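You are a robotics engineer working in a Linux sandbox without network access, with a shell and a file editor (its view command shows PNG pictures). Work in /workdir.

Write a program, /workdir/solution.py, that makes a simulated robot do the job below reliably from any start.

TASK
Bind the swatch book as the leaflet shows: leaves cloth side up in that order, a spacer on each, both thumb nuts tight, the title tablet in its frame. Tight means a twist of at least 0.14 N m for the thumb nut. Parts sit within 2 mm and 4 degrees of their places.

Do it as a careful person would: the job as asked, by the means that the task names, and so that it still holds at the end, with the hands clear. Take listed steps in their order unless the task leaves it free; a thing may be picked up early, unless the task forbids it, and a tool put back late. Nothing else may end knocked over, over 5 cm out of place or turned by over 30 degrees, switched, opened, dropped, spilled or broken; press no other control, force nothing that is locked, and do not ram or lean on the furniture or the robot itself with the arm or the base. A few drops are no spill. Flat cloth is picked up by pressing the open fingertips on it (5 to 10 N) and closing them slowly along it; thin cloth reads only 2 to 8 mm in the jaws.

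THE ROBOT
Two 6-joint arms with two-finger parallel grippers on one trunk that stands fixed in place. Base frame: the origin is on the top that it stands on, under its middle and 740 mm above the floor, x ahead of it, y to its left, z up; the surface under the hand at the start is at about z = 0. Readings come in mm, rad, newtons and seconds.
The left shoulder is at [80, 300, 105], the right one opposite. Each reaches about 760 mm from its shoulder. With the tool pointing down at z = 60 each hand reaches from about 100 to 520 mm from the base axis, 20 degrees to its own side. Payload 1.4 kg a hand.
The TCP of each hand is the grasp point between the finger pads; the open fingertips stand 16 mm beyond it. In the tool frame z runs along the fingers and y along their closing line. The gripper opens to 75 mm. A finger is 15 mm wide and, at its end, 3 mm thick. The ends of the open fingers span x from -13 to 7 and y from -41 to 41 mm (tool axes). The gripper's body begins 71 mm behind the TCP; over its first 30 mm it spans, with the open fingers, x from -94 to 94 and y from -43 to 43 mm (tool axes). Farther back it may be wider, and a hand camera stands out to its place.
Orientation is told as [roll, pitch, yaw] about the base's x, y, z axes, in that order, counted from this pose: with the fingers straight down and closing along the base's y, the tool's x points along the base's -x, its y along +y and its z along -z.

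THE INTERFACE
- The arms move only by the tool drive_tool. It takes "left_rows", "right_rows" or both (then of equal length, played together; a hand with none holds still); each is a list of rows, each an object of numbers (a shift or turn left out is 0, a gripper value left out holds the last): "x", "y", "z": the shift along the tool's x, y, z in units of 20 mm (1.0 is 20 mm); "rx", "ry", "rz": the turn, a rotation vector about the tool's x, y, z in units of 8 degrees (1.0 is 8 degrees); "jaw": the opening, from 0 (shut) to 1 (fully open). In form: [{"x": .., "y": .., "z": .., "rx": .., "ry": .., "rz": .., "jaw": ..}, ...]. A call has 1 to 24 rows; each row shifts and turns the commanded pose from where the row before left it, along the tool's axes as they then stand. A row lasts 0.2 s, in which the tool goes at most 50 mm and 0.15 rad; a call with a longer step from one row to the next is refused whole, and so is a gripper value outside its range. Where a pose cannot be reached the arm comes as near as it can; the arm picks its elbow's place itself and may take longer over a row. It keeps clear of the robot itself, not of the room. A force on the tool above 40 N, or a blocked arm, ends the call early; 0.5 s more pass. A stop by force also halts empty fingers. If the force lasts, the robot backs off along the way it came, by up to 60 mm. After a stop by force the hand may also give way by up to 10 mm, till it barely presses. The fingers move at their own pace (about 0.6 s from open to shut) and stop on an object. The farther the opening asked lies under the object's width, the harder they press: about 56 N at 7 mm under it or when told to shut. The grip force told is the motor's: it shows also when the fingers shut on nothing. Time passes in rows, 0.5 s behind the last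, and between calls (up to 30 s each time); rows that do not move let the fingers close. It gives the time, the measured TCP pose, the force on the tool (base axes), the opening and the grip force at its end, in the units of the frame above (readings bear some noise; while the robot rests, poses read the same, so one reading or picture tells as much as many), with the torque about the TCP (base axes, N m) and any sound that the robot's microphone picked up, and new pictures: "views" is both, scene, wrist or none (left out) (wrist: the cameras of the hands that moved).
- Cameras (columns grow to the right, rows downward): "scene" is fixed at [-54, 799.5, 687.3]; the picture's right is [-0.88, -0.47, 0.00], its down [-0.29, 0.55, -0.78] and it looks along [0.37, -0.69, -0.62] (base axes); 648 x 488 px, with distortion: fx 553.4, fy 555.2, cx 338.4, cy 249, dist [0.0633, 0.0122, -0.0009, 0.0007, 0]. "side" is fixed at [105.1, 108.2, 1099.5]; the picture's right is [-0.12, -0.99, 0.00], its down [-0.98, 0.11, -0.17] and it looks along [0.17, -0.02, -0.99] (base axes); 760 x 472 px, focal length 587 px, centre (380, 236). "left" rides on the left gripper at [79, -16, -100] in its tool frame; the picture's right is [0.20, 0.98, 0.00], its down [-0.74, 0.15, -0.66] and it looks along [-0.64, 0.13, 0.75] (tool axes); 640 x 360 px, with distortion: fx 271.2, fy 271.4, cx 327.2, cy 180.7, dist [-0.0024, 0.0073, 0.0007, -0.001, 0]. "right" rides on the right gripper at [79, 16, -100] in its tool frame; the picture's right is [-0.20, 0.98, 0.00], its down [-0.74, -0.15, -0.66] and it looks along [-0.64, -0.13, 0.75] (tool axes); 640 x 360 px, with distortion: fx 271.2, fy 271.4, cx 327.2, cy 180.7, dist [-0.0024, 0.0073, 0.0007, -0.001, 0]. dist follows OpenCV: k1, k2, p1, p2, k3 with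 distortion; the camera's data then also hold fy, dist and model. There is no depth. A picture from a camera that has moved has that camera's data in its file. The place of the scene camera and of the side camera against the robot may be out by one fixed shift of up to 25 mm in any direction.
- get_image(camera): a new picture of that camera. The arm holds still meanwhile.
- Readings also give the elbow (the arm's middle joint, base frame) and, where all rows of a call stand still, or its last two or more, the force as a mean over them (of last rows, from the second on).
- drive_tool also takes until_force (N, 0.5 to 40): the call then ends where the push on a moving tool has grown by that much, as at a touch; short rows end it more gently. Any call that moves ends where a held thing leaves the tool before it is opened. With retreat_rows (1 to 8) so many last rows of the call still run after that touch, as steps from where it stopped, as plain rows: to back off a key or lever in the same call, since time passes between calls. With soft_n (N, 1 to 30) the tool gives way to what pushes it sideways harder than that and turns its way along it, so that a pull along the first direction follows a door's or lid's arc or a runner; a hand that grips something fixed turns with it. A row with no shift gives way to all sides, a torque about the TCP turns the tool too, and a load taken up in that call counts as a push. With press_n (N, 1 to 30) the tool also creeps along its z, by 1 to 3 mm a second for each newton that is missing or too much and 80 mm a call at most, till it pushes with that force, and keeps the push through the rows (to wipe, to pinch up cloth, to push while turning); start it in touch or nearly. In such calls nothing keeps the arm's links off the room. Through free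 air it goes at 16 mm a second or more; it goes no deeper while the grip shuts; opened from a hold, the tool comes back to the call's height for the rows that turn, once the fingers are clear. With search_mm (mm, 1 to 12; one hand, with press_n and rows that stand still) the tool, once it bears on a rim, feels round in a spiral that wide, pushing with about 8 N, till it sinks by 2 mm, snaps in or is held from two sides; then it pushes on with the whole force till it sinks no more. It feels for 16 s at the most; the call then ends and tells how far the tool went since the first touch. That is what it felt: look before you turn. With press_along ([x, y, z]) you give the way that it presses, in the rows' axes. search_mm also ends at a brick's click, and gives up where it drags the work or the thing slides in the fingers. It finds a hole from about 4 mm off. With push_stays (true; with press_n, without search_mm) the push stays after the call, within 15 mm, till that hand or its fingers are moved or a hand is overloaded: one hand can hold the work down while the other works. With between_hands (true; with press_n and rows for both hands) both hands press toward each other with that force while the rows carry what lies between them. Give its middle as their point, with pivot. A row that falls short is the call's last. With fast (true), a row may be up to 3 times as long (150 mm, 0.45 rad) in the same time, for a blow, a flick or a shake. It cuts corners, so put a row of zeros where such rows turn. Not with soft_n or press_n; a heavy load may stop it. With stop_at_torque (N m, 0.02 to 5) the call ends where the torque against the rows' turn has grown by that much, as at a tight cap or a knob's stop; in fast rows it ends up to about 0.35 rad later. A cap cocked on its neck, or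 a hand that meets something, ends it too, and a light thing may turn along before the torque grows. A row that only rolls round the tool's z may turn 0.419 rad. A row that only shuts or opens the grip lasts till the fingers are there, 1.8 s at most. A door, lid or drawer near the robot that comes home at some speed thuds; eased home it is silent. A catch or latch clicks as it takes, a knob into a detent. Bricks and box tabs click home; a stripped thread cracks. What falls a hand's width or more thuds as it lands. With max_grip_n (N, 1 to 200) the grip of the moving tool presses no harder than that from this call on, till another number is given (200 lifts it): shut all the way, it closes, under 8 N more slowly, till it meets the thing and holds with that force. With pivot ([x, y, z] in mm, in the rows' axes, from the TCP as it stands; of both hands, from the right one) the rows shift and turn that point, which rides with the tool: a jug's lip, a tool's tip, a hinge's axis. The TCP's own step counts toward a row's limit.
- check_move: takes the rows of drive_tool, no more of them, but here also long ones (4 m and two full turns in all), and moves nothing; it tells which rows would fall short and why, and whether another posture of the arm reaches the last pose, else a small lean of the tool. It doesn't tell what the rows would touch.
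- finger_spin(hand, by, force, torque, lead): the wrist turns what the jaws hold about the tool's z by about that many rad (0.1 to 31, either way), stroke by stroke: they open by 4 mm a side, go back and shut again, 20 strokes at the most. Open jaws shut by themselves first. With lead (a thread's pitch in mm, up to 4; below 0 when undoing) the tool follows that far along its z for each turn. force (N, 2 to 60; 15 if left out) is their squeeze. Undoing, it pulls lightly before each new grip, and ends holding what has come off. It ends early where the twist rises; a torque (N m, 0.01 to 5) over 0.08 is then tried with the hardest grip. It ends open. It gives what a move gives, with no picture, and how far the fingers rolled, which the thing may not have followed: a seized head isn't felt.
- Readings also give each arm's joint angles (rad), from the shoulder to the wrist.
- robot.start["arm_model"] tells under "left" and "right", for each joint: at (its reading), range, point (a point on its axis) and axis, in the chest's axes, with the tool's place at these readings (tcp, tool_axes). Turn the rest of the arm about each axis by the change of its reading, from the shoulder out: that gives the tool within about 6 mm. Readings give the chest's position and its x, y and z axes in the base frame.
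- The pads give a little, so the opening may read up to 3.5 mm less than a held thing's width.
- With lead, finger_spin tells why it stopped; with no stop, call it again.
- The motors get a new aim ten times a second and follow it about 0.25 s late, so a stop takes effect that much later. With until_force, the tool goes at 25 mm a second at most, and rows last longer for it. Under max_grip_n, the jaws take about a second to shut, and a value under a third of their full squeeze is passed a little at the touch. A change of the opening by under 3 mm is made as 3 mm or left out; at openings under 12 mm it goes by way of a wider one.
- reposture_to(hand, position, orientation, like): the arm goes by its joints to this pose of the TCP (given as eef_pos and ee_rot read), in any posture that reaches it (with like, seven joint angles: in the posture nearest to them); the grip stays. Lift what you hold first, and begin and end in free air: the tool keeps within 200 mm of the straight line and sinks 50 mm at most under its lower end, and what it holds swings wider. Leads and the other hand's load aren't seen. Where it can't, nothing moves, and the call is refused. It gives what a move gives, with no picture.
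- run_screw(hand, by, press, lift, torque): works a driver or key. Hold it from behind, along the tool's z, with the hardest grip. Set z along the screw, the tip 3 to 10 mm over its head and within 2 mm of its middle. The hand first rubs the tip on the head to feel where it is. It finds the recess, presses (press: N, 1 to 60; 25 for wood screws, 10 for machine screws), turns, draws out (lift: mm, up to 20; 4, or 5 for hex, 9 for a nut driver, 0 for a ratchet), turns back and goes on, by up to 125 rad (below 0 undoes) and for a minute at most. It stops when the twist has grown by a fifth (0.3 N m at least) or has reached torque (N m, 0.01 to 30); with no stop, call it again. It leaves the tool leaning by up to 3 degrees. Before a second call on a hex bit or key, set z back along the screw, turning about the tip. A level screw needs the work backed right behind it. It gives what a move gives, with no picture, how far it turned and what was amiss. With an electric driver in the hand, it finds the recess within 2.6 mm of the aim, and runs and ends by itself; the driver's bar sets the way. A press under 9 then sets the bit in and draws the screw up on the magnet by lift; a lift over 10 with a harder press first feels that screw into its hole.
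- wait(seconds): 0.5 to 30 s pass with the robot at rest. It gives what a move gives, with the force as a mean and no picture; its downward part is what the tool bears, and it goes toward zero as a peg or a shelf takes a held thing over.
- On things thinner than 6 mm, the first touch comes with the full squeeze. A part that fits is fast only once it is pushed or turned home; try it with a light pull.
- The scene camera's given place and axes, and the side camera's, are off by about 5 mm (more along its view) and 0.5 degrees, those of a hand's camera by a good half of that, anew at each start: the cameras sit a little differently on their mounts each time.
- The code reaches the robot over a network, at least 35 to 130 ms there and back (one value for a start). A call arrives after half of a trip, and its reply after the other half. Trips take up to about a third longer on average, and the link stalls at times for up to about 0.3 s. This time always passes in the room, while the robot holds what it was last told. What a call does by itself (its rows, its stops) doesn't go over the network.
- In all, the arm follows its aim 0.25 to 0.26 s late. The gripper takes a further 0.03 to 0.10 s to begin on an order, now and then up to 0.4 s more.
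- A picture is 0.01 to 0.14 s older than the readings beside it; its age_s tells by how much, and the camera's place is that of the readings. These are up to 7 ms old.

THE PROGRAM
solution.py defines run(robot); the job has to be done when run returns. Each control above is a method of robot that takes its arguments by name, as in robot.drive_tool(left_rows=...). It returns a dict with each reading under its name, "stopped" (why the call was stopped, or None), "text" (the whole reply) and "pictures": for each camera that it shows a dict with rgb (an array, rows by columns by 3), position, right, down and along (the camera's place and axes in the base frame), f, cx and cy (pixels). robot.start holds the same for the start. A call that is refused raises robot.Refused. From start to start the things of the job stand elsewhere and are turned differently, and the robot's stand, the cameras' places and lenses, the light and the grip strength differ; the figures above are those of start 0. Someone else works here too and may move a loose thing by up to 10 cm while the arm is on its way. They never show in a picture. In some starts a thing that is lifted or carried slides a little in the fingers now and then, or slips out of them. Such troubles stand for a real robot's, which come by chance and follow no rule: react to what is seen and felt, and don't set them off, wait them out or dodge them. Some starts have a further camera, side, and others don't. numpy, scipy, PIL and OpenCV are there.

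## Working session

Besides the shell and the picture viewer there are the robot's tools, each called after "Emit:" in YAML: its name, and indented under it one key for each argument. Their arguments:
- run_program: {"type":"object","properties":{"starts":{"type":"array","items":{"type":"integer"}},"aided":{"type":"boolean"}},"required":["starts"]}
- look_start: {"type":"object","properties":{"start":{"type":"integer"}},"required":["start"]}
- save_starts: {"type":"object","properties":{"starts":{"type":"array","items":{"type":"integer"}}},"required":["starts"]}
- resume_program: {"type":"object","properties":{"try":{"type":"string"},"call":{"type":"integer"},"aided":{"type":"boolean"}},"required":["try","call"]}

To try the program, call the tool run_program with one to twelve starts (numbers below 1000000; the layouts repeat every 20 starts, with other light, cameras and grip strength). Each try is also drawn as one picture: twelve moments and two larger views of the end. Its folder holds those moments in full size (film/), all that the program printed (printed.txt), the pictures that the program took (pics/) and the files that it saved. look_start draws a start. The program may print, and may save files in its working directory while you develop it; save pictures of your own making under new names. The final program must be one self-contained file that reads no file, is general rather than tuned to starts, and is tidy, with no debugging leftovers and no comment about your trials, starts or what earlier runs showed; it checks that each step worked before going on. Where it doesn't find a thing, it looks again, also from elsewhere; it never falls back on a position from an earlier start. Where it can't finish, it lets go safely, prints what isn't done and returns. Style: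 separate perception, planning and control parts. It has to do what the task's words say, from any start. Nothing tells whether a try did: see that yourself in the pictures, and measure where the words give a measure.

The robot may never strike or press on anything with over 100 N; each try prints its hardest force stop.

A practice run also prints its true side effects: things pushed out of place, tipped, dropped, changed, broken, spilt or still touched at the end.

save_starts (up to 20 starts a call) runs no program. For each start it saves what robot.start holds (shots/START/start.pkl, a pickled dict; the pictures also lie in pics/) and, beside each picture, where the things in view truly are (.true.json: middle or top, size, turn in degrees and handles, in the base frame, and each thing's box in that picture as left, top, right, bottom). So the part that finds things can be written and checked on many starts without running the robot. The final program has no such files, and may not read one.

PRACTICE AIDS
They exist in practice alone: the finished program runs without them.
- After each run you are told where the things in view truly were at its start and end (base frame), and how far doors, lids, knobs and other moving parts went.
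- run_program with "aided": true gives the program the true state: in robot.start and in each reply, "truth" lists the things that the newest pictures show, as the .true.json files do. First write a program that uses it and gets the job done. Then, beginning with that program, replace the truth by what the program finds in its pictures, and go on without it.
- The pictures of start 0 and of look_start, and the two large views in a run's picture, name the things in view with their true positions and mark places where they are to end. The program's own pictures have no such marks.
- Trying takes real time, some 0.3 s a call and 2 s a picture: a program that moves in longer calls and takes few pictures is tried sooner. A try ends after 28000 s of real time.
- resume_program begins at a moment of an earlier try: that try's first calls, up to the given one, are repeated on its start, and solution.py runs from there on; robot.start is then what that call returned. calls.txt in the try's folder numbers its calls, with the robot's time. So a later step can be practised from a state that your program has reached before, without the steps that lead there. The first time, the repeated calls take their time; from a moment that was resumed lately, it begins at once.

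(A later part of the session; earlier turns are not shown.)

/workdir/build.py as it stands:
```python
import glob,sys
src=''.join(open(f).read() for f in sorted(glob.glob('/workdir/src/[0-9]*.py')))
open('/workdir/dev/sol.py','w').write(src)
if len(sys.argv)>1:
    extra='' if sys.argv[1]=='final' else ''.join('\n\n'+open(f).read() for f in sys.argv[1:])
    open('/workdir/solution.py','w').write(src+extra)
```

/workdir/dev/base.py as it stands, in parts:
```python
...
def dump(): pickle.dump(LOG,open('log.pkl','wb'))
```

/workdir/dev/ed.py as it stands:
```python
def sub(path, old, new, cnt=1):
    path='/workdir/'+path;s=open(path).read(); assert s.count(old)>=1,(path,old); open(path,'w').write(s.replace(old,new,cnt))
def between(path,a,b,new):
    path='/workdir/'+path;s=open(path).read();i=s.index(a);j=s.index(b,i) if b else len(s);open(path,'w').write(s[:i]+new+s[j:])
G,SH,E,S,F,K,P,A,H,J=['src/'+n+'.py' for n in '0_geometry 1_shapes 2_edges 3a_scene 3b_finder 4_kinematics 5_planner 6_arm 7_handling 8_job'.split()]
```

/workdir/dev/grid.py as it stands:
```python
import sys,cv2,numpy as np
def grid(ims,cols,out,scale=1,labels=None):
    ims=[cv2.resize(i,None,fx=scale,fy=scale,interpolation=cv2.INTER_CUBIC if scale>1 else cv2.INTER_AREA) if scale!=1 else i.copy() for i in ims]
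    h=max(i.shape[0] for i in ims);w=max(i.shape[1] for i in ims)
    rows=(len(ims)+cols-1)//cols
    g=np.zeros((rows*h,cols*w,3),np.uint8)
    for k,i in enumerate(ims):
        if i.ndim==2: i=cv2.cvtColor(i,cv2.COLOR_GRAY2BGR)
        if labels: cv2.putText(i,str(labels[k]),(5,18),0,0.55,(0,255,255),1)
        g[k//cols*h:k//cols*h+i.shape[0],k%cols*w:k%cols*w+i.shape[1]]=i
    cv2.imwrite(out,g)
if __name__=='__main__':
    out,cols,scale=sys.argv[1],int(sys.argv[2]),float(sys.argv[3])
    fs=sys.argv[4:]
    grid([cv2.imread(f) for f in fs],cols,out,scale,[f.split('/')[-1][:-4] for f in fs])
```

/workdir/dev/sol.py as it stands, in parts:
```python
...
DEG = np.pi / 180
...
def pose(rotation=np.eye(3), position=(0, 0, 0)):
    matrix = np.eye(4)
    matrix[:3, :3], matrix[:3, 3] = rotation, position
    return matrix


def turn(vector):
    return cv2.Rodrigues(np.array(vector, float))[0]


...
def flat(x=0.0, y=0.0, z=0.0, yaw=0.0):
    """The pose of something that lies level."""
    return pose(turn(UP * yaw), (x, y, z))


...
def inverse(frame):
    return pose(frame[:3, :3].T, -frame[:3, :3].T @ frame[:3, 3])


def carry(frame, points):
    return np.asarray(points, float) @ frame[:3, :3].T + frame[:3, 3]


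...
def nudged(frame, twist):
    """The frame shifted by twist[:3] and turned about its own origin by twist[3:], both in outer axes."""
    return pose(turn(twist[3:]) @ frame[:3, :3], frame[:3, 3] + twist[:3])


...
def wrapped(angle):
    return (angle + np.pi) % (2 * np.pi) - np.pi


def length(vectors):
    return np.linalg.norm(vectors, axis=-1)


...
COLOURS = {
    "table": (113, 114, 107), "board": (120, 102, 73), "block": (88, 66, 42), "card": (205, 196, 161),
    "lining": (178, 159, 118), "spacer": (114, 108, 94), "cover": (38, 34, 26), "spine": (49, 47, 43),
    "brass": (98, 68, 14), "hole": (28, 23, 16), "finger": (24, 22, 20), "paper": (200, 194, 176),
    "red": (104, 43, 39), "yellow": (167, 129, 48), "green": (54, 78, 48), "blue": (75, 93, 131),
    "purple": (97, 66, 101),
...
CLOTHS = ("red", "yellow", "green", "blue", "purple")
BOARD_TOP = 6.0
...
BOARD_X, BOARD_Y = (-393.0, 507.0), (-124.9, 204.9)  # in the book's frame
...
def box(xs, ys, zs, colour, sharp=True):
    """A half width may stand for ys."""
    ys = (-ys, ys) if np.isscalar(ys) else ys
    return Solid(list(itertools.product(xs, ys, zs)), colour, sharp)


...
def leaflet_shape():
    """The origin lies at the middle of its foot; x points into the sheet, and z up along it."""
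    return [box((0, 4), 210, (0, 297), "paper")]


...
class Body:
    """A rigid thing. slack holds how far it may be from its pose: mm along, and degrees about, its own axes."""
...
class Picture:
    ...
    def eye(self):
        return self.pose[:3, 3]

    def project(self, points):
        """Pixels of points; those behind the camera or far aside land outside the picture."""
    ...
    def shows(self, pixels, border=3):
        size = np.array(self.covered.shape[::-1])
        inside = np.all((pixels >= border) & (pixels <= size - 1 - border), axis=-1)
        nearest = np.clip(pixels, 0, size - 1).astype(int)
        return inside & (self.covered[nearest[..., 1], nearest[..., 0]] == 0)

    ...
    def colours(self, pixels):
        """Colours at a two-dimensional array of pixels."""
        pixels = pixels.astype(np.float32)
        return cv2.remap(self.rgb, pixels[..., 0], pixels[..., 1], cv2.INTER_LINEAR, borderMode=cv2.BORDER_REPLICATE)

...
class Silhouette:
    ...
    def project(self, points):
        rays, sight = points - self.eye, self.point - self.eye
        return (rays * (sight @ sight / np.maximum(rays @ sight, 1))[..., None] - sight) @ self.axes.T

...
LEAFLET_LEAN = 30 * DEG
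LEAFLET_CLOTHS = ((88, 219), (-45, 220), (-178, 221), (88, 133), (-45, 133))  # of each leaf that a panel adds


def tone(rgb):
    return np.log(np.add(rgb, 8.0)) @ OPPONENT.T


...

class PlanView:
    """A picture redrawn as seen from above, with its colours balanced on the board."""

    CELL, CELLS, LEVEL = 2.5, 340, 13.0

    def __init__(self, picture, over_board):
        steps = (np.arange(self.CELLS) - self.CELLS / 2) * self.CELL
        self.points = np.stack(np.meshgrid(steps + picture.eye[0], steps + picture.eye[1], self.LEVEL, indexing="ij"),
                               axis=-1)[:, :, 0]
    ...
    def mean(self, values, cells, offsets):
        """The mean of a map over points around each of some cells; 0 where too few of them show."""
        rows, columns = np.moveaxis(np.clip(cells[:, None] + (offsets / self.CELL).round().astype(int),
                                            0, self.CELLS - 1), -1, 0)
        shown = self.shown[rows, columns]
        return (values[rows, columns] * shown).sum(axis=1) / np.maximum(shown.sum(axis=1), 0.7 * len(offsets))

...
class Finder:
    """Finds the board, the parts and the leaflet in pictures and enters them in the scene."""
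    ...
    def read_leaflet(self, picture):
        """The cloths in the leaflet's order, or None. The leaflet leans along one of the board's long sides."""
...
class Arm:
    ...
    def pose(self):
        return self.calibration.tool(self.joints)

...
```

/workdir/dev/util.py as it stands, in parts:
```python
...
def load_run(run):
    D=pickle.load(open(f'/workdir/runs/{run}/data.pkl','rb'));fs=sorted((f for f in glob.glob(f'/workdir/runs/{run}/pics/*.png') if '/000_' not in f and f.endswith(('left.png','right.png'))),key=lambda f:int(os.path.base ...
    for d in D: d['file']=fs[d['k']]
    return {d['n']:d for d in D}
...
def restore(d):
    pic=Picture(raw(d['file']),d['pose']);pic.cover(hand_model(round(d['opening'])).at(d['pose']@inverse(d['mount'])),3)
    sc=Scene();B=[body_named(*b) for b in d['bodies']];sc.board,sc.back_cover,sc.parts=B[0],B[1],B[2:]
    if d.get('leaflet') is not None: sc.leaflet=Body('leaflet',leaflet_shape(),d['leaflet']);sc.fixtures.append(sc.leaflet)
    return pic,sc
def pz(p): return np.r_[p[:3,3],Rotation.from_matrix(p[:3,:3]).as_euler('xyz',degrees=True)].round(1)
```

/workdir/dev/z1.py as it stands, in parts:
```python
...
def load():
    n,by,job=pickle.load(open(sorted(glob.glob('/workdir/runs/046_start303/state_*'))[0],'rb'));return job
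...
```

View /workdir/v/lf.png

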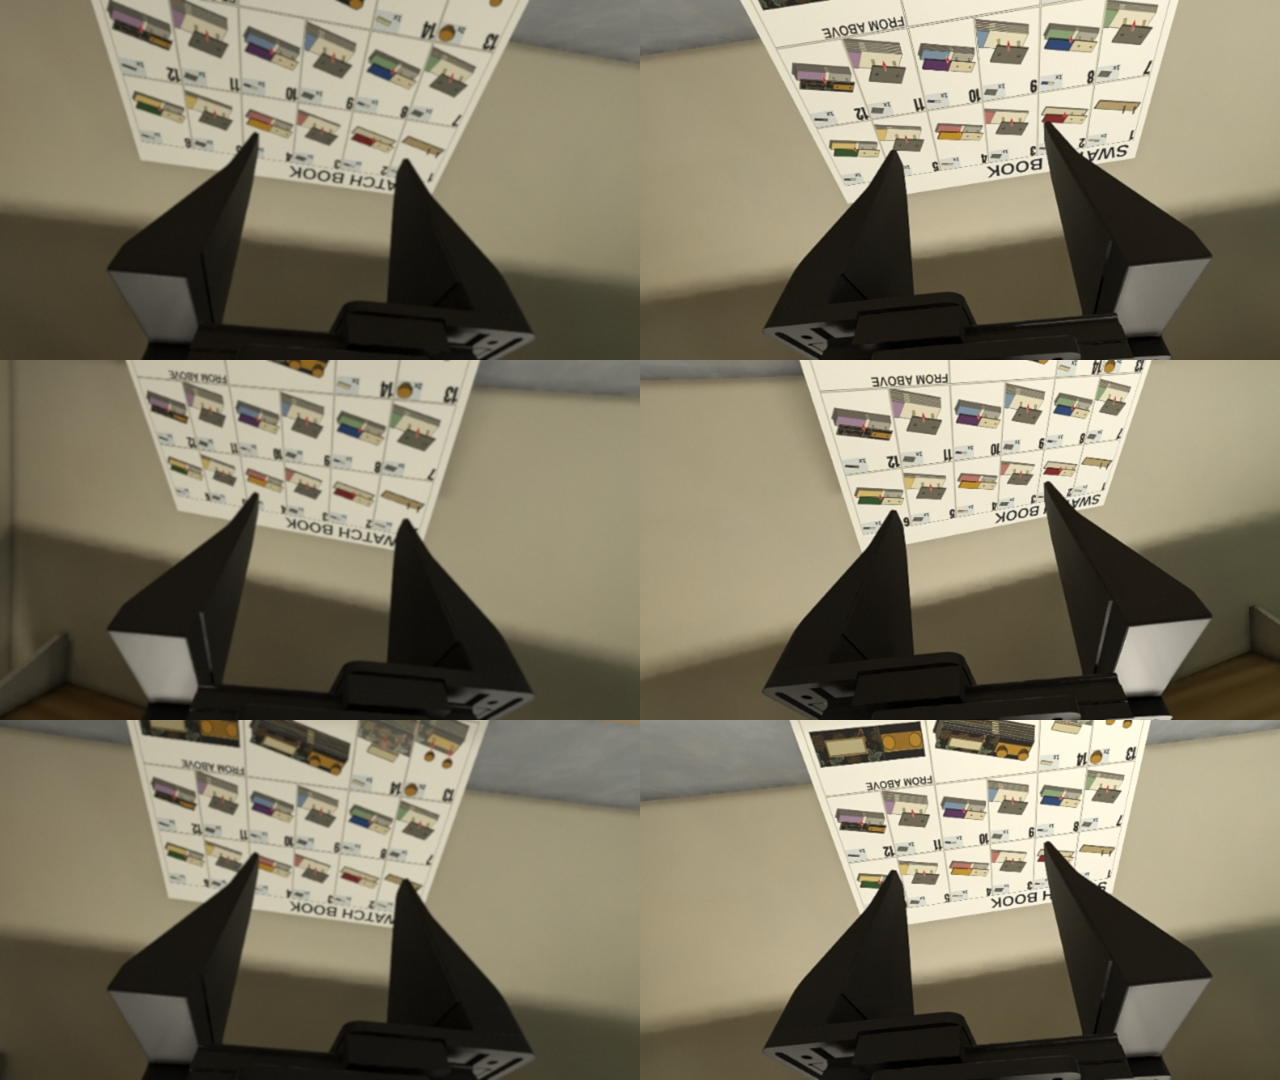

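```bash
cd /workdir/dev && cat > z6.py <<'EOF'
from util import *
import pickle
cases=[]
for r in sorted(glob.glob('/workdir/runs/0[345]*/data.pkl')):
    run=r.split('/')[-2]
    log=open(r[:-8]+'log.txt').read().split('\n')
    ns=[int(log[i-1].split()[1]) for i,l in enumerate(log) if l.startswith('  leaflet') and log[i-1].startswith('  look')]
    if not ns: continue
    try: D=load_run(run)
    except Exception as e: continue
    for n in ns:
        try:
            pic,sc=restore(D[n]);cases.append((run,n,D[n]))
        except Exception as e: print(run,e)
pickle.dump(cases,open('leaflets.pkl','wb'));print(len(cases))
def read(picture,book):
        side = np.sign(book[:3, 1] @ picture.pose[:3, 2])
        foot = book @ flat(np.mean(BOARD_X), BOARD_Y[int(side > 0)], BOARD_TOP, side * np.pi / 2)
        par=[(back,yaw,aside,up) for back in range(-5, 50, 9) for yaw in (-4, 0, 4) for aside in range(-120, 121, 4) for up in (-6, -3, 0, 3, 6)]
        places = np.array([foot @ flat(back, 0, 0, yaw * DEG) @ pose(turn((0, LEAFLET_LEAN, 0))) @ flat(0, aside, up) for back,yaw,aside,up in par])
        samples = np.array([[(0, y + dy, z + dz) for dy, dz in ((-9, -2), (0, -2.5), (0, 2.5), (9, 2), (0, 20))]
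                            for y, z in LEAFLET_CLOTHS]).reshape(-1, 3)
        pixels = picture.project(samples @ places[:, :3, :3].transpose(0, 2, 1) + places[:, None, :3, 3])
        tones = tone(picture.colours(pixels)).reshape(len(places), 5, 5, 3)
        hues = (tones[:, :, :4] - tones[:, :, 4:])[..., 1:]
        cloths = np.array([tone(COLOURS[cloth]) - tone(COLOURS["paper"]) for cloth in CLOTHS])[:, 1:]
        errors = length(hues[:, :, :, None] - 1.2 * cloths) / length(cloths)
        shown = picture.shows(pixels).reshape(-1, 5, 5).all(axis=2)
        fits = np.exp(-2 * errors ** 2).mean(axis=2) * shown[..., None]
        orders = np.array(list(itertools.permutations(range(5))))
        scores = fits[:, np.arange(5), orders].min(axis=2)
        place, order = np.unravel_index(scores.argmax(), scores.shape)
        second=np.sort(scores.max(axis=0))[-2]
        h=hues[place].mean(axis=1)
        return order,par[place],'%.2f %.2f'%(scores.max(),second),fits[place,np.arange(5),orders[order]],'sat',length(h)/length(cloths),'ang',(wrapped(np.arctan2(*h.T)-np.arctan2(*cloths.T))/DEG).round()
for run,n,d in cases:
    pic,sc=restore(d);print(run,n,*read(pic,sc.board.pose))
print(np.array([tone(COLOURS[cloth]) - tone(COLOURS["paper"]) for cloth in CLOTHS]))
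EOF
OMP_NUM_THREADS=1 python z6.py
```

```text
56
042_start200 33 0 (13, 0, -64, 3) 0.94 0.26 [0.97 0.94 0.94 0.95 0.96] sat [1.13 1.1  1.1  1.35 1.13] ang [ 1.  1. -1.  3. -1.]
042_start202 35 0 (13, 0, 20, 3) 0.91 0.23 [0.96 0.95 0.94 0.95 0.91] sat [1.16 1.24 1.16 1.32 1.11] ang [-1.  0.  7.  2. -7.]
042_start203 33 0 (13, 0, 8, 3) 0.63 0.21 [0.78 0.96 0.63 0.92 0.85] sat [0.9  1.1  1.05 1.33 1.02] ang [-0.  1. 21.  3.  1.]
042_start205 33 0 (13, 4, -12, 0) 0.63 0.22 [0.78 0.93 0.63 0.71 0.78] sat [0.95 1.12 1.01 1.03 0.91] ang [ 1.  1. 19.  3. -3.]
042_start207 33 0 (4, 0, 0, 3) 0.70 0.22 [0.98 0.99 0.76 0.91 0.7 ] sat [1.13 1.17 1.04 1.24 0.89] ang [ 0.  1. 14.  2.  3.]
042_start209 33 0 (4, 0, 0, 3) 0.79 0.23 [0.97 0.97 0.81 0.93 0.79] sat [1.17 1.21 1.09 1.36 0.99] ang [-0.  1.  7.  4.  2.]
042_start210 33 0 (4, 0, 0, 3) 0.78 0.23 [0.94 0.98 0.78 0.97 0.79] sat [1.1  1.16 1.09 1.29 0.94] ang [ 2.  1. 15.  1. -1.]
042_start214 33 0 (4, 0, 0, 6) 0.65 0.20 [0.83 0.98 0.65 0.93 0.82] sat [0.99 1.2  1.01 1.37 1.03] ang [ 1.  0. 23.  3. -2.]
042_start217 33 0 (13, 0, -20, 3) 0.58 0.22 [0.65 0.85 0.58 0.89 0.84] sat [0.75 0.98 0.91 1.23 0.99] ang [-1.  2. 22.  2. -1.]
042_start218 33 0 (13, 4, 20, 3) 0.76 0.24 [0.76 0.77 0.86 0.93 0.82] sat [0.87 0.96 1.09 1.23 0.99] ang [-2.  2.  7.  2. -6.]
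042_start228 33 0 (13, 0, 0, 3) 0.80 0.24 [0.81 0.93 0.8  0.92 0.93] sat [0.99 1.15 1.06 1.29 1.11] ang [-1.  2. 13.  4. -4.]
042_start231 33 0 (4, 4, 12, 6) 0.73 0.20 [0.82 0.9  0.8  0.9  0.73] sat [1.05 1.1  1.09 1.15 0.84] ang [ 0.  1. 12.  4. -0.]
046_start300 33 0 (13, 0, -60, 3) 0.81 0.23 [0.93 0.98 0.86 0.95 0.81] sat [1.11 1.18 1.12 1.27 1.01] ang [-2.  1. 10.  3. -4.]
046_start301 33 0 (13, -4, 16, 6) 0.39 0.21 [0.57 0.79 0.39 0.51 0.47] sat [0.68 0.94 0.93 0.67 0.62] ang [ -3.   1.  46.   4. -26.]
046_start302 35 0 (13, 0, 16, 3) 0.78 0.25 [0.78 0.93 0.93 0.91 0.97] sat [0.91 1.07 1.09 1.25 1.11] ang [ 1.  1.  2.  3. -1.]
046_start303 33 0 (4, 4, -4, 3) 0.54 0.21 [0.72 0.69 0.58 0.54 0.63] sat [0.87 0.81 0.96 0.78 0.76] ang [-0.  2. 21.  5.  5.]
046_start304 33 0 (4, 0, 0, 3) 0.81 0.22 [0.93 0.98 0.81 0.96 0.82] sat [1.08 1.19 1.14 1.31 0.98] ang [-1.  1. 14.  2. -3.]
046_start305 33 0 (4, 4, -4, 6) 0.58 0.22 [0.58 0.78 0.74 0.92 0.96] sat [0.74 0.94 0.86 1.39 1.11] ang [-4.  1.  5.  2. -1.]
046_start306 33 0 (13, 0, 4, 3) 0.91 0.22 [0.99 0.99 0.93 0.91 0.95] sat [1.16 1.18 1.18 1.39 1.09] ang [-1. -0.  5.  3. -3.]
046_start307 33 0 (4, 0, 4, 6) 0.60 0.22 [0.68 0.89 0.6  0.68 0.66] sat [0.87 1.13 1.07 1.   0.81] ang [-5.  1. 20.  4. -9.]
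046_start308 33 0 (13, 0, 0, 3) 0.78 0.23 [0.79 0.92 0.78 0.87 0.92] sat [0.96 1.09 1.1  1.15 1.18] ang [-3.  1. 16.  1. -6.]
046_start309 33 0 (4, 0, 0, 6) 0.76 0.22 [0.76 0.95 0.98 0.93 0.95] sat [0.88 1.21 1.19 1.32 1.12] ang [ 0.  0.  3.  2. -3.]
046_start310 33 0 (4, 4, -8, 6) 0.70 0.20 [0.71 0.84 0.7  0.94 0.97] sat [0.83 1.01 0.89 1.36 1.11] ang [ 0.  1. 12.  3. -3.]
046_start311 33 0 (4, 4, 8, 6) 0.70 0.19 [0.7  0.74 0.97 0.95 0.76] sat [0.81 0.94 1.17 1.26 0.87] ang [-1.  2.  2.  3. -2.]
048_start314 33 0 (13, 0, 4, 6) 0.48 0.19 [0.78 0.96 0.48 0.61 0.76] sat [0.95 1.14 1.03 0.87 0.89] ang [-2.  1. 34.  2. -7.]
048_start316 33 0 (13, 0, 0, 3) 0.64 0.21 [0.81 0.97 0.64 0.79 0.98] sat [0.96 1.16 0.97 1.19 1.12] ang [ 2.  1. 15.  3. -0.]
048_start441 33 0 (4, 4, -8, 6) 0.57 0.19 [0.7  0.94 0.57 0.92 0.96] sat [0.82 1.11 0.99 1.37 1.1 ] ang [-0.  1. 24.  3. -1.]
049_start316 33 0 (4, 0, 0, 3) 0.74 0.20 [0.96 0.97 0.8  0.92 0.74] sat [1.12 1.15 1.03 1.37 0.92] ang [2. 1. 7. 3. 7.]
049_start500 33 0 (13, 0, -64, 3) 0.91 0.21 [0.94 0.95 0.91 0.92 0.94] sat [1.08 1.1  1.18 1.39 1.08] ang [ 2.  2. -4.  3.  2.]
049_start501 33 0 (4, 0, 8, 6) 0.48 0.18 [0.64 0.81 0.48 0.67 0.48] sat [0.77 0.97 0.83 0.91 0.61] ang [-1.  2. 32.  2. 10.]
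049_start502 35 0 (13, 0, 20, 3) 0.89 0.23 [0.97 0.95 0.9  0.89 0.89] sat [1.15 1.19 1.15 1.42 1.06] ang [ 2.  1.  5.  4. -2.]
049_start503 33 0 (13, 0, 8, 3) 0.75 0.19 [0.75 0.9  0.88 0.82 0.95] sat [0.92 1.11 1.08 1.15 1.11] ang [-4.  0.  4.  1. -3.]
049_start504 33 0 (4, 0, 0, 3) 0.78 0.23 [0.87 0.94 0.87 0.95 0.78] sat [1.05 1.11 1.06 1.31 0.94] ang [1. 1. 8. 3. 0.]
049_start505 33 0 (4, 0, 0, 3) 0.85 0.24 [0.9  0.96 0.93 0.93 0.85] sat [1.07 1.13 1.07 1.36 1.  ] ang [1. 2. 0. 2. 3.]
049_start506 33 0 (4, 0, 4, 3) 0.83 0.21 [0.96 0.98 0.88 0.93 0.83] sat [1.16 1.18 1.11 1.29 0.95] ang [-1.  1.  7.  3.  3.]
049_start507 33 0 (4, 0, 0, 3) 0.74 0.22 [0.99 0.96 0.82 0.96 0.74] sat [1.21 1.2  1.13 1.29 0.92] ang [-1.  0. 12.  2. -2.]
049_start508 33 0 (13, 0, 0, 3) 0.75 0.22 [0.82 0.93 0.75 0.91 0.83] sat [0.96 1.08 1.01 1.24 1.05] ang [-0.  2. 12.  2. -5.]
049_start509 33 0 (4, 0, -4, 3) 0.58 0.20 [0.8  0.9  0.58 0.96 0.69] sat [0.99 1.04 0.86 1.34 0.84] ang [-2.  1. 14.  3.  2.]
049_start510 33 0 (13, 0, -4, 3) 0.71 0.23 [0.71 0.94 0.85 0.76 0.97] sat [0.86 1.11 1.11 1.04 1.09] ang [-1.  1.  8.  1. -1.]
050_start511 33 0 (-5, 4, 8, 6) 0.63 0.17 [0.7  0.65 0.78 0.63 0.67] sat [0.89 0.87 1.05 0.81 0.79] ang [-5.  1. 11.  3.  1.]
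050_start512 33 0 (4, 0, 0, 3) 0.71 0.21 [0.95 0.97 0.71 0.94 0.72] sat [1.12 1.22 1.1  1.35 0.94] ang [ 0.  1. 18.  3. -2.]
050_start513 33 0 (4, 0, 0, 6) 0.78 0.21 [0.78 0.96 0.94 0.95 0.94] sat [0.95 1.17 1.1  1.34 1.13] ang [-0.  1.  4.  1. -4.]
050_start514 33 0 (13, 0, 4, 6) 0.47 0.14 [0.78 0.9  0.47 0.55 0.73] sat [0.94 1.09 0.83 0.77 0.79] ang [-1.  1. 35.  2. -5.]
050_start515 35 0 (4, 0, 0, 3) 0.77 0.24 [0.92 0.97 0.86 0.93 0.77] sat [1.11 1.18 1.16 1.28 1.  ] ang [-2.  1. 10.  2. -0.]
050_start516 33 0 (4, 4, -8, 3) 0.81 0.21 [0.84 0.88 0.84 0.85 0.81] sat [1.01 1.09 1.1  1.18 0.97] ang [ 0.  1. 11.  2. -5.]
050_start517 33 0 (4, 4, -32, 3) 0.56 0.21 [0.58 0.63 0.56 0.57 0.62] sat [0.69 0.71 0.85 0.84 0.74] ang [ 2.  3. 18.  5.  7.]
050_start518 33 0 (13, 0, 28, 3) 0.78 0.21 [0.78 0.94 0.95 0.86 0.97] sat [0.95 1.18 1.17 1.14 1.12] ang [-1. -0.  6.  2. -5.]
050_start519 33 0 (4, 4, -4, 6) 0.56 0.18 [0.56 0.67 0.71 0.96 0.7 ] sat [0.66 0.82 0.98 1.29 0.82] ang [ 1.  3. 14.  3.  1.]
050_start523 33 0 (13, 0, 8, 3) 0.67 0.20 [0.76 0.93 0.67 0.92 0.91] sat [0.92 1.11 1.04 1.33 1.04] ang [ 2.  1. 14.  2. -1.]
050_start530 33 0 (4, 0, 0, 3) 0.88 0.27 [0.98 0.97 0.93 0.94 0.88] sat [1.16 1.25 1.24 1.36 1.02] ang [-1. -0.  3.  3. -2.]
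050_start534 33 0 (13, -4, 16, 6) 0.23 0.16 [0.58 0.73 0.23 0.5  0.25] sat [0.71 0.86 0.95 0.5  0.42] ang [ -3.   3.  55.   2. -55.]
050_start534 36 0 (22, 0, -16, 0) 0.29 0.20 [0.29 0.46 0.56 0.29 0.29] sat [0.29 0.57 0.72 0.29 0.32] ang [-1.  1.  7.  1. -5.]
050_start534 39 0 (13, -4, 16, 6) 0.25 0.18 [0.6  0.69 0.32 0.3  0.25] sat [0.72 0.78 0.98 0.26 0.41] ang [ -5.   4.  43.   2. -56.]
050_start534 42 0 (13, 0, 12, 0) 0.31 0.21 [0.42 0.61 0.31 0.38 0.44] sat [0.56 0.73 0.75 0.33 0.51] ang [-15.   9.  57.  14. -18.]
050_start534 45 0 (13, -4, 16, 6) 0.19 0.19 [0.6  0.71 0.19 0.5  0.23] sat [0.72 0.81 1.   0.5  0.42] ang [ -5.   5.  55.  -2. -49.]
050_start534 48 0 (13, -4, -12, 0) 0.19 0.09 [0.19 0.29 0.21 0.29 0.29] sat [0.17 0.3  0.2  0.29 0.31] ang [ 2. -1. 12. -0. -4.]
[[-1.12  0.67 -0.38]
 [-0.58  0.92  0.29]
 [-1.08 -0.02  0.35]
 [-0.63 -0.57 -0.09]
 [-0.74 -0.14 -0.4 ]]
```

```bash
cd /workdir/dev && cat > z7.py <<'EOF'
from util import *
cases=pickle.load(open('leaflets.pkl','rb'))
ims=[];lab=[]
for run,n,d in cases:
    if (run[-3:],n) in (('534',33),('534',36),('301',33),('514',33),('200',33),('306',33),('517',33),('511',33),('519',33)):
        pic,sc=restore(d);book=sc.board.pose
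        side = np.sign(book[:3, 1] @ pic.pose[:3, 2])
        foot = book @ flat(np.mean(BOARD_X), BOARD_Y[int(side > 0)], BOARD_TOP, side * np.pi / 2)
        place=foot @ flat(9, 0, 0, 0) @ pose(turn((0, LEAFLET_LEAN, 0))) @ flat(0, 0, 3)
        y,z=np.meshgrid(np.arange(260,-260,-1.),np.arange(330,60,-1.))
        im=pic.colours(pic.project(carry(place,np.stack([0*y,y,z],-1))))[...,::-1].astype(np.uint8).copy()
        for yy,zz in LEAFLET_CLOTHS: cv2.circle(im,(260-yy,330-zz),2,(255,255,0),-1)
        cv2.rectangle(im,(50,33),(470,330),(255,255,0),1)
        ims.append(im);lab.append(run[-3:]+' %d'%n)
grid(ims,3,'/workdir/v/lf2.png',1,lab)
EOF
python z7.py
```

```text
(no output)
```

View /workdir/v/lf2.png

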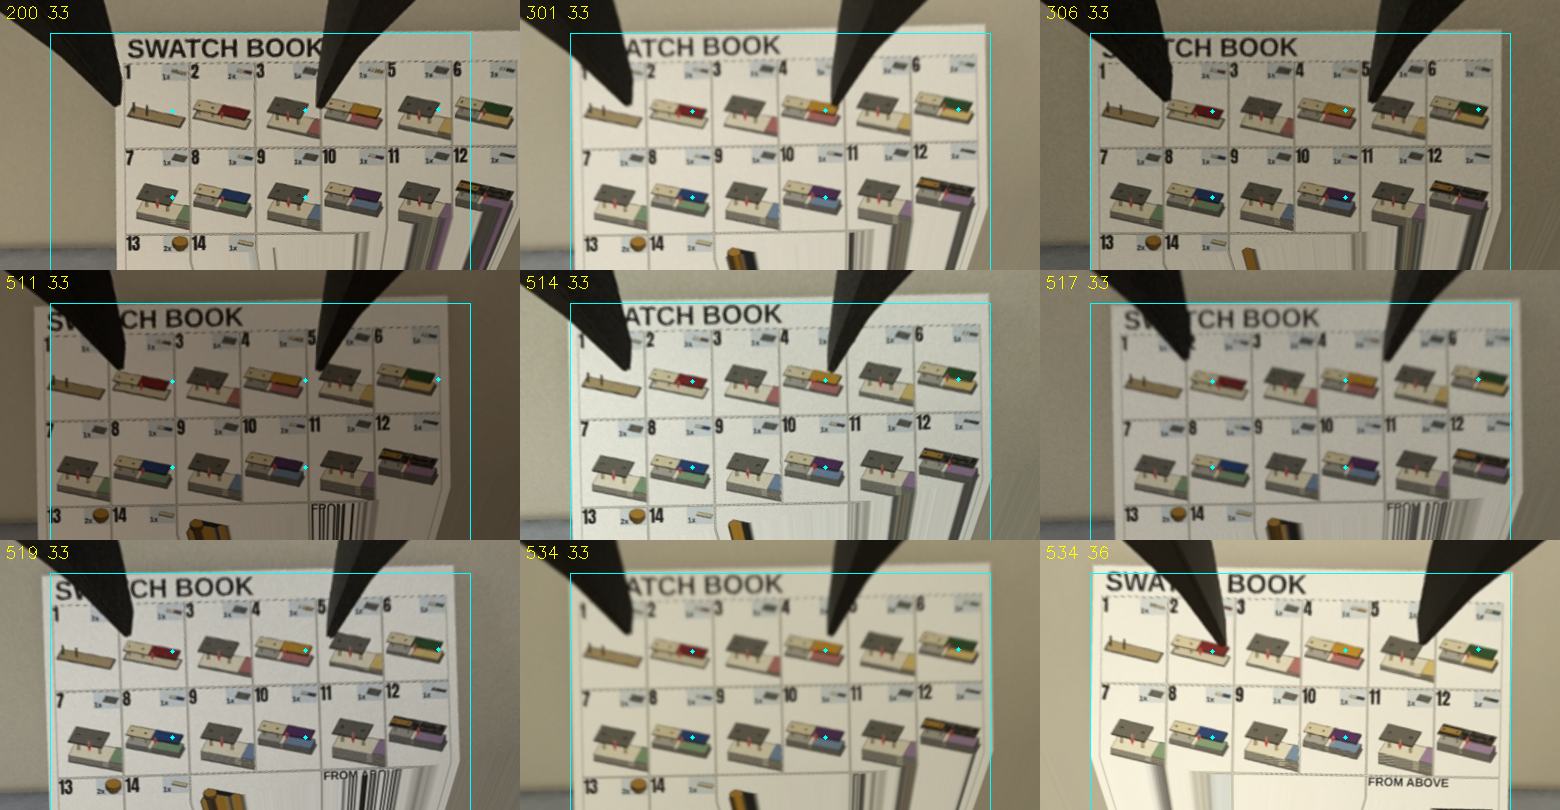

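```bash
cd /workdir/dev && cat > e124.py <<'EOF'
from ed import *
sub(SH,'''    """The origin lies at the middle of its foot; x points into the sheet, and z up along it."""
    return [box((0, 4), 210, (0, 297), "paper")]''','''    """The origin lies at its middle; x points into the sheet, and z up along it."""
    return [box((0, 4), 210, (-148.5, 148.5), "paper")]''')
sub(F,'''LEAFLET_CLOTHS = ((88, 219), (-45, 220), (-178, 221), (88, 133), (-45, 133))  # of each leaf that a panel adds
''','''LEAFLET_SLACK = np.array([5, 4, 3, 1.5 * DEG, 0, 1.0 * DEG])
LEAFLET_CLOTHS = ((88, 71), (-45, 71), (-178, 71), (88, -15), (-45, -15))  # of each leaf that a panel adds
ORDERS = np.array(list(itertools.permutations(range(len(CLOTHS)))))
''')
sub(F,'''class PlanView:''','''def cloth_fits(picture, places):
    """For each place of the leaflet and each order of the cloths, how well the five panels show that."""
    samples = [[(0, y + dy, z + dz) for dy, dz in ((-8, -2), (0, -2), (0, 2), (8, 2), (0, 20))]  # the last on paper
               for y, z in LEAFLET_CLOTHS]
    pixels = picture.project(np.array([carry(place, samples) for place in places]))
    tones = tone(picture.colours(pixels.reshape(len(places), -1, 2))).reshape(*pixels.shape[:3], 3)
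    hues = (tones[:, :, :-1] - np.median(tones[:, :, -1:], axis=1, keepdims=True))[..., 1:]
    cloths = np.array([tone(COLOURS[cloth]) - tone(COLOURS["paper"]) for cloth in CLOTHS])[:, 1:]
    errors = length(hues[:, :, :, None] - 1.1 * cloths) / length(cloths)
    fits = (np.exp(-2 * errors ** 2) * picture.shows(pixels)[:, :, :-1, None]).mean(axis=2)
    return fits[:, np.arange(len(CLOTHS)), ORDERS]


class PlanView:''')
between(F,'''        places = np.array([foot @ flat(back, 0, 0, yaw * DEG)''',None,'''        places = [foot @ flat(back) @ pose(turn((0, LEAFLET_LEAN, 0))) @ flat(0, aside, up)
                  for back in range(-14, 60, 9) for aside in range(-150, 151, 5) for up in range(136, 167, 3)]
        rng = np.random.default_rng(0)
        for scale in np.geomspace(1, 0.25, 6):
            best = np.argsort(-cloth_fits(picture, places).prod(axis=2).max(axis=1))[:40]
            places = [places[k] @ nudged(np.eye(4), scale * LEAFLET_SLACK * rng.standard_normal(6))
                      for k in np.repeat(best, 30)]
        scores = cloth_fits(picture, places).min(axis=2)
        place, order = np.unravel_index(scores.argmax(), scores.shape)
        if scores.max() < 0.4:
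            return None
        self.scene.leaflet = Body("leaflet", leaflet_shape(), places[place])
        self.scene.fixtures.append(self.scene.leaflet)
        return [CLOTHS[k] for k in ORDERS[order]]
''')
EOF
python e124.py && cd .. && python build.py && cd dev && cat > z8.py <<'EOF'
from util import *
import sol
cases=pickle.load(open('leaflets.pkl','rb'))
orig=sol.cloth_fits
def spy(p,pl):
    spy.last=orig(p,pl);return spy.last
sol.cloth_fits=spy
rng=np.random.default_rng(1)
for run,n,d in cases:
    out=[]
    for mode in range(3):
        pic,sc=restore(d);book=sc.board.pose
        if mode==1:
            pic.rgb=cv2.GaussianBlur(pic.rgb,(0,0),1.0);pic.pose=nudged(pic.pose,rng.standard_normal(6)*[4,4,4,DEG,DEG,DEG])
        if mode==2: pic.rgb=pic.rgb[:,::-1].copy()
        t=time.time();r=Finder(sc).read_leaflet(pic);t=time.time()-t
        s=spy.last.min(axis=2).max(axis=0)
        out.append('%s %.2f/%.2f'%(r and ''.join(c[0] for c in r),s.max(),np.sort(s)[-2]))
        if mode==0 and r:
            foot = book @ flat(np.mean(BOARD_X), BOARD_Y[1], BOARD_TOP, np.pi / 2)
            out.append(str(pz(inverse(foot)@sc.leaflet.pose@flat(0,0,-148.5))))
    print(run,n,*out,'t%.1f'%t)
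EOF
OMP_NUM_THREADS=1 python z8.py
```

```text
042_start200 33 rygbp 0.93/0.26 [ 10.3 -58.9   2.5  -0.3  30.   -0.7] rygbp 0.93/0.27 None 0.12/0.12 t0.4
042_start202 35 rygbp 0.93/0.31 [12.2 11.9  2.6 -0.6 30.   1.6] rygbp 0.93/0.26 None 0.11/0.11 t0.4
042_start203 33 rygbp 0.89/0.26 [21.6  3.6  1.9 -1.6 30.  -1. ] rygbp 0.90/0.29 None 0.10/0.10 t0.4
042_start205 33 rygbp 0.92/0.31 [ 9.1 -5.2  0.  -0.9 30.   0.4] rygbp 0.92/0.28 None 0.13/0.13 t0.4
042_start207 33 rygbp 0.93/0.26 [10.4 -6.   0.8 -1.4 30.  -0.4] rygbp 0.92/0.27 None 0.13/0.12 t0.4
042_start209 33 rygbp 0.91/0.28 [13.1 -7.1  2.3 -0.7 30.   0.2] rygbp 0.91/0.27 None 0.11/0.11 t0.4
042_start210 33 rygbp 0.94/0.27 [10.8 -5.   1.1 -1.7 30.  -0.4] rygbp 0.89/0.27 None 0.10/0.10 t0.4
042_start214 33 rygbp 0.92/0.29 [ 9.  -7.8  3.6 -2.4 30.  -1.2] rygbp 0.92/0.24 None 0.11/0.11 t0.4
042_start217 33 rygbp 0.88/0.28 [ 18.4 -25.7   1.2  -1.4  30.   -0.6] rygbp 0.73/0.28 None 0.10/0.10 t0.4
042_start218 33 rygbp 0.93/0.30 [ 9.1 30.7  1.3 -1.  30.  -1. ] rygbp 0.93/0.28 None 0.10/0.10 t0.4
042_start228 33 rygbp 0.92/0.27 [12.7 -9.8  1.7 -1.3 30.   2.2] rygbp 0.86/0.27 None 0.11/0.11 t0.4
042_start231 33 rygbp 0.94/0.30 [13.3 15.9  3.  -1.9 30.  -1.3] rygbp 0.93/0.27 None 0.10/0.10 t0.4
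046_start300 33 rygbp 0.92/0.27 [ 18.  -67.8   2.3  -0.6  30.    0.1] rygbp 0.92/0.28 None 0.12/0.12 t0.4
046_start301 33 rygbp 0.92/0.29 [13.2 -3.6  2.4 -2.2 29.9 -2.4] rygbp 0.92/0.29 None 0.10/0.10 t0.4
046_start302 35 rygbp 0.91/0.25 [19.5 12.1  1.9 -1.1 30.  -0.4] rygbp 0.92/0.27 None 0.10/0.10 t0.4
046_start303 33 rygbp 0.90/0.27 [10.7  5.   2.8 -1.2 30.   0.6] rygbp 0.90/0.27 None 0.10/0.10 t0.4
046_start304 33 rygbp 0.93/0.25 [ 7.3 -5.5  1.  -1.2 30.  -0.4] rygbp 0.88/0.24 None 0.10/0.10 t0.4
046_start305 33 rygbp 0.92/0.27 [ 9.3 -0.4  2.3 -1.4 30.   0.2] rygbp 0.91/0.28 None 0.13/0.12 t0.4
046_start306 33 rygbp 0.91/0.21 [12.   1.9  2.5 -0.8 30.   0.5] rygbp 0.91/0.26 None 0.10/0.10 t0.4
046_start307 33 rygbp 0.91/0.33 [11.2 -7.4  4.2 -1.  30.  -0.9] rygbp 0.91/0.28 None 0.12/0.12 t0.4
046_start308 33 rygbp 0.93/0.31 [12.3 -7.1  1.  -1.3 30.   0.5] rygbp 0.84/0.25 None 0.10/0.10 t0.4
046_start309 33 rygbp 0.90/0.25 [ 2.7 -2.6  4.1 -1.  30.   0.3] rygbp 0.90/0.29 None 0.11/0.11 t0.4
046_start310 33 rygbp 0.94/0.27 [ 6.3 -2.9  3.5 -1.5 30.  -0.4] rygbp 0.93/0.27 None 0.11/0.11 t0.4
046_start311 33 rygbp 0.91/0.26 [11.1 10.7  2.7 -2.1 30.  -0.1] rygbp 0.92/0.26 None 0.10/0.10 t0.4
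048_start314 33 rygbp 0.91/0.31 [10.  -4.4  2.4 -1.9 30.  -1.4] rygbp 0.92/0.29 None 0.11/0.11 t0.4
048_start316 33 rygbp 0.90/0.26 [19.2 -5.8  1.5 -1.9 30.  -1.5] rygbp 0.90/0.26 None 0.13/0.13 t0.4
048_start441 33 rygbp 0.90/0.25 [ 7.6 -3.1  4.3 -2.1 30.  -1.1] rygbp 0.90/0.23 None 0.10/0.10 t0.4
049_start316 33 rygbp 0.90/0.28 [ 3.9 -2.6  3.  -0.8 30.   0.7] rygbp 0.90/0.25 None 0.11/0.11 t0.4
049_start500 33 rygbp 0.92/0.29 [ 14.8 -64.1   2.1  -0.9  30.    0.3] rygbp 0.92/0.28 None 0.13/0.12 t0.4
049_start501 33 rygbp 0.91/0.28 [12.4 -6.7  3.1 -2.2 30.   0.4] rygbp 0.90/0.27 None 0.12/0.12 t0.4
049_start502 35 rygbp 0.92/0.27 [18.8 13.9  1.6 -1.6 30.   0.5] rygbp 0.92/0.24 None 0.11/0.11 t0.4
049_start503 33 rygbp 0.91/0.32 [19.1  2.8 -0.4 -2.1 30.  -0.7] rygbp 0.89/0.27 None 0.11/0.11 t0.4
049_start504 33 rygbp 0.92/0.28 [ 9.  -4.   0.8 -1.2 30.  -0.7] rygbp 0.92/0.27 None 0.11/0.11 t0.4
049_start505 33 rygbp 0.93/0.26 [ 2.8 -5.6  2.9 -0.4 30.   2.5] rygbp 0.92/0.27 None 0.13/0.13 t0.4
049_start506 33 rygbp 0.92/0.21 [23.2 -0.7  0.4 -1.1 30.  -0.8] rygbp 0.92/0.29 None 0.12/0.12 t0.4
049_start507 33 rygbp 0.93/0.29 [10.5 -6.8  0.9 -1.7 30.  -0.8] rygbp 0.93/0.29 None 0.10/0.10 t0.4
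049_start508 33 rygbp 0.90/0.28 [17.9 -8.   1.7 -1.1 30.   0.1] rygbp 0.89/0.27 None 0.10/0.10 t0.4
049_start509 33 rygbp 0.91/0.27 [12.2 -9.4  3.  -1.4 30.  -0.1] rygbp 0.92/0.30 None 0.11/0.11 t0.4
049_start510 33 rygbp 0.94/0.26 [13.  -1.5  2.8 -0.8 30.  -1.6] rygbp 0.92/0.27 None 0.12/0.12 t0.4
050_start511 33 rygbp 0.91/0.27 [15.9 13.6  0.8 -2.5 29.9 -2.1] rygbp 0.91/0.25 None 0.10/0.10 t0.4
050_start512 33 rygbp 0.90/0.26 [ 2.9 -0.9  2.5 -0.8 30.  -0.6] rygbp 0.90/0.25 None 0.13/0.12 t0.4
050_start513 33 rygbp 0.92/0.28 [14.7 -7.2  3.2 -1.1 30.  -0. ] rygbp 0.92/0.28 None 0.10/0.10 t0.4
050_start514 33 rygbp 0.92/0.30 [10.  -1.4  4.2 -2.3 30.  -1.2] rygbp 0.92/0.29 None 0.13/0.13 t0.4
050_start515 35 rygbp 0.91/0.27 [ 8.1 -6.3  0.6 -1.2 30.  -0.7] rygbp 0.91/0.27 None 0.11/0.11 t0.4
050_start516 33 rygbp 0.92/0.26 [ 8.8 -3.6  0.  -1.2 30.  -0.7] rygbp 0.91/0.27 None 0.10/0.10 t0.4
050_start517 33 rygbp 0.92/0.28 [ 13.  -25.5   2.2  -1.   30.    1. ] rygbp 0.81/0.27 None 0.10/0.10 t0.4
050_start518 33 rygbp 0.94/0.20 [16.8 26.2  0.7 -1.  30.  -2.3] rygbp 0.94/0.23 None 0.10/0.10 t0.4
050_start519 33 rygbp 0.93/0.27 [16.4 -2.6  2.1 -2.6 30.  -0.4] rygbp 0.92/0.26 None 0.10/0.10 t0.4
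050_start523 33 rygbp 0.93/0.27 [13.1  6.3  1.6 -1.7 30.  -0. ] rygbp 0.92/0.27 None 0.11/0.11 t0.4
050_start530 33 rygbp 0.91/0.29 [11.  -5.9  0.2 -1.8 30.  -1.3] rygbp 0.91/0.24 None 0.10/0.10 t0.4
050_start534 33 rygbp 0.92/0.26 [ 9.9 -7.4  3.4 -2.1 30.  -1.1] rygbp 0.85/0.27 None 0.10/0.10 t0.4
050_start534 36 rygbp 0.94/0.23 [ 5.9  2.1  4.3  0.8 30.   0.1] rygbp 0.92/0.22 None 0.11/0.11 t0.4
050_start534 39 rygbp 0.66/0.29 [ 13.2 -10.1   2.7  -1.8  30.   -0.6] rygbp 0.48/0.30 None 0.09/0.09 t0.4
050_start534 42 rygbp 0.95/0.22 [ 9.4  0.2  2.2  0.7 30.  -0.2] rygbp 0.93/0.24 None 0.12/0.12 t0.4
050_start534 45 rygbp 0.74/0.25 [ 9.9 -1.9  4.3 -1.8 30.  -1.9] rygbp 0.60/0.25 None 0.10/0.10 t0.4
050_start534 48 rygbp 0.47/0.16 [22.3 -0.7  1.2 -0.  30.  -3.3] None 0.33/0.15 None 0.10/0.10 t0.4
```

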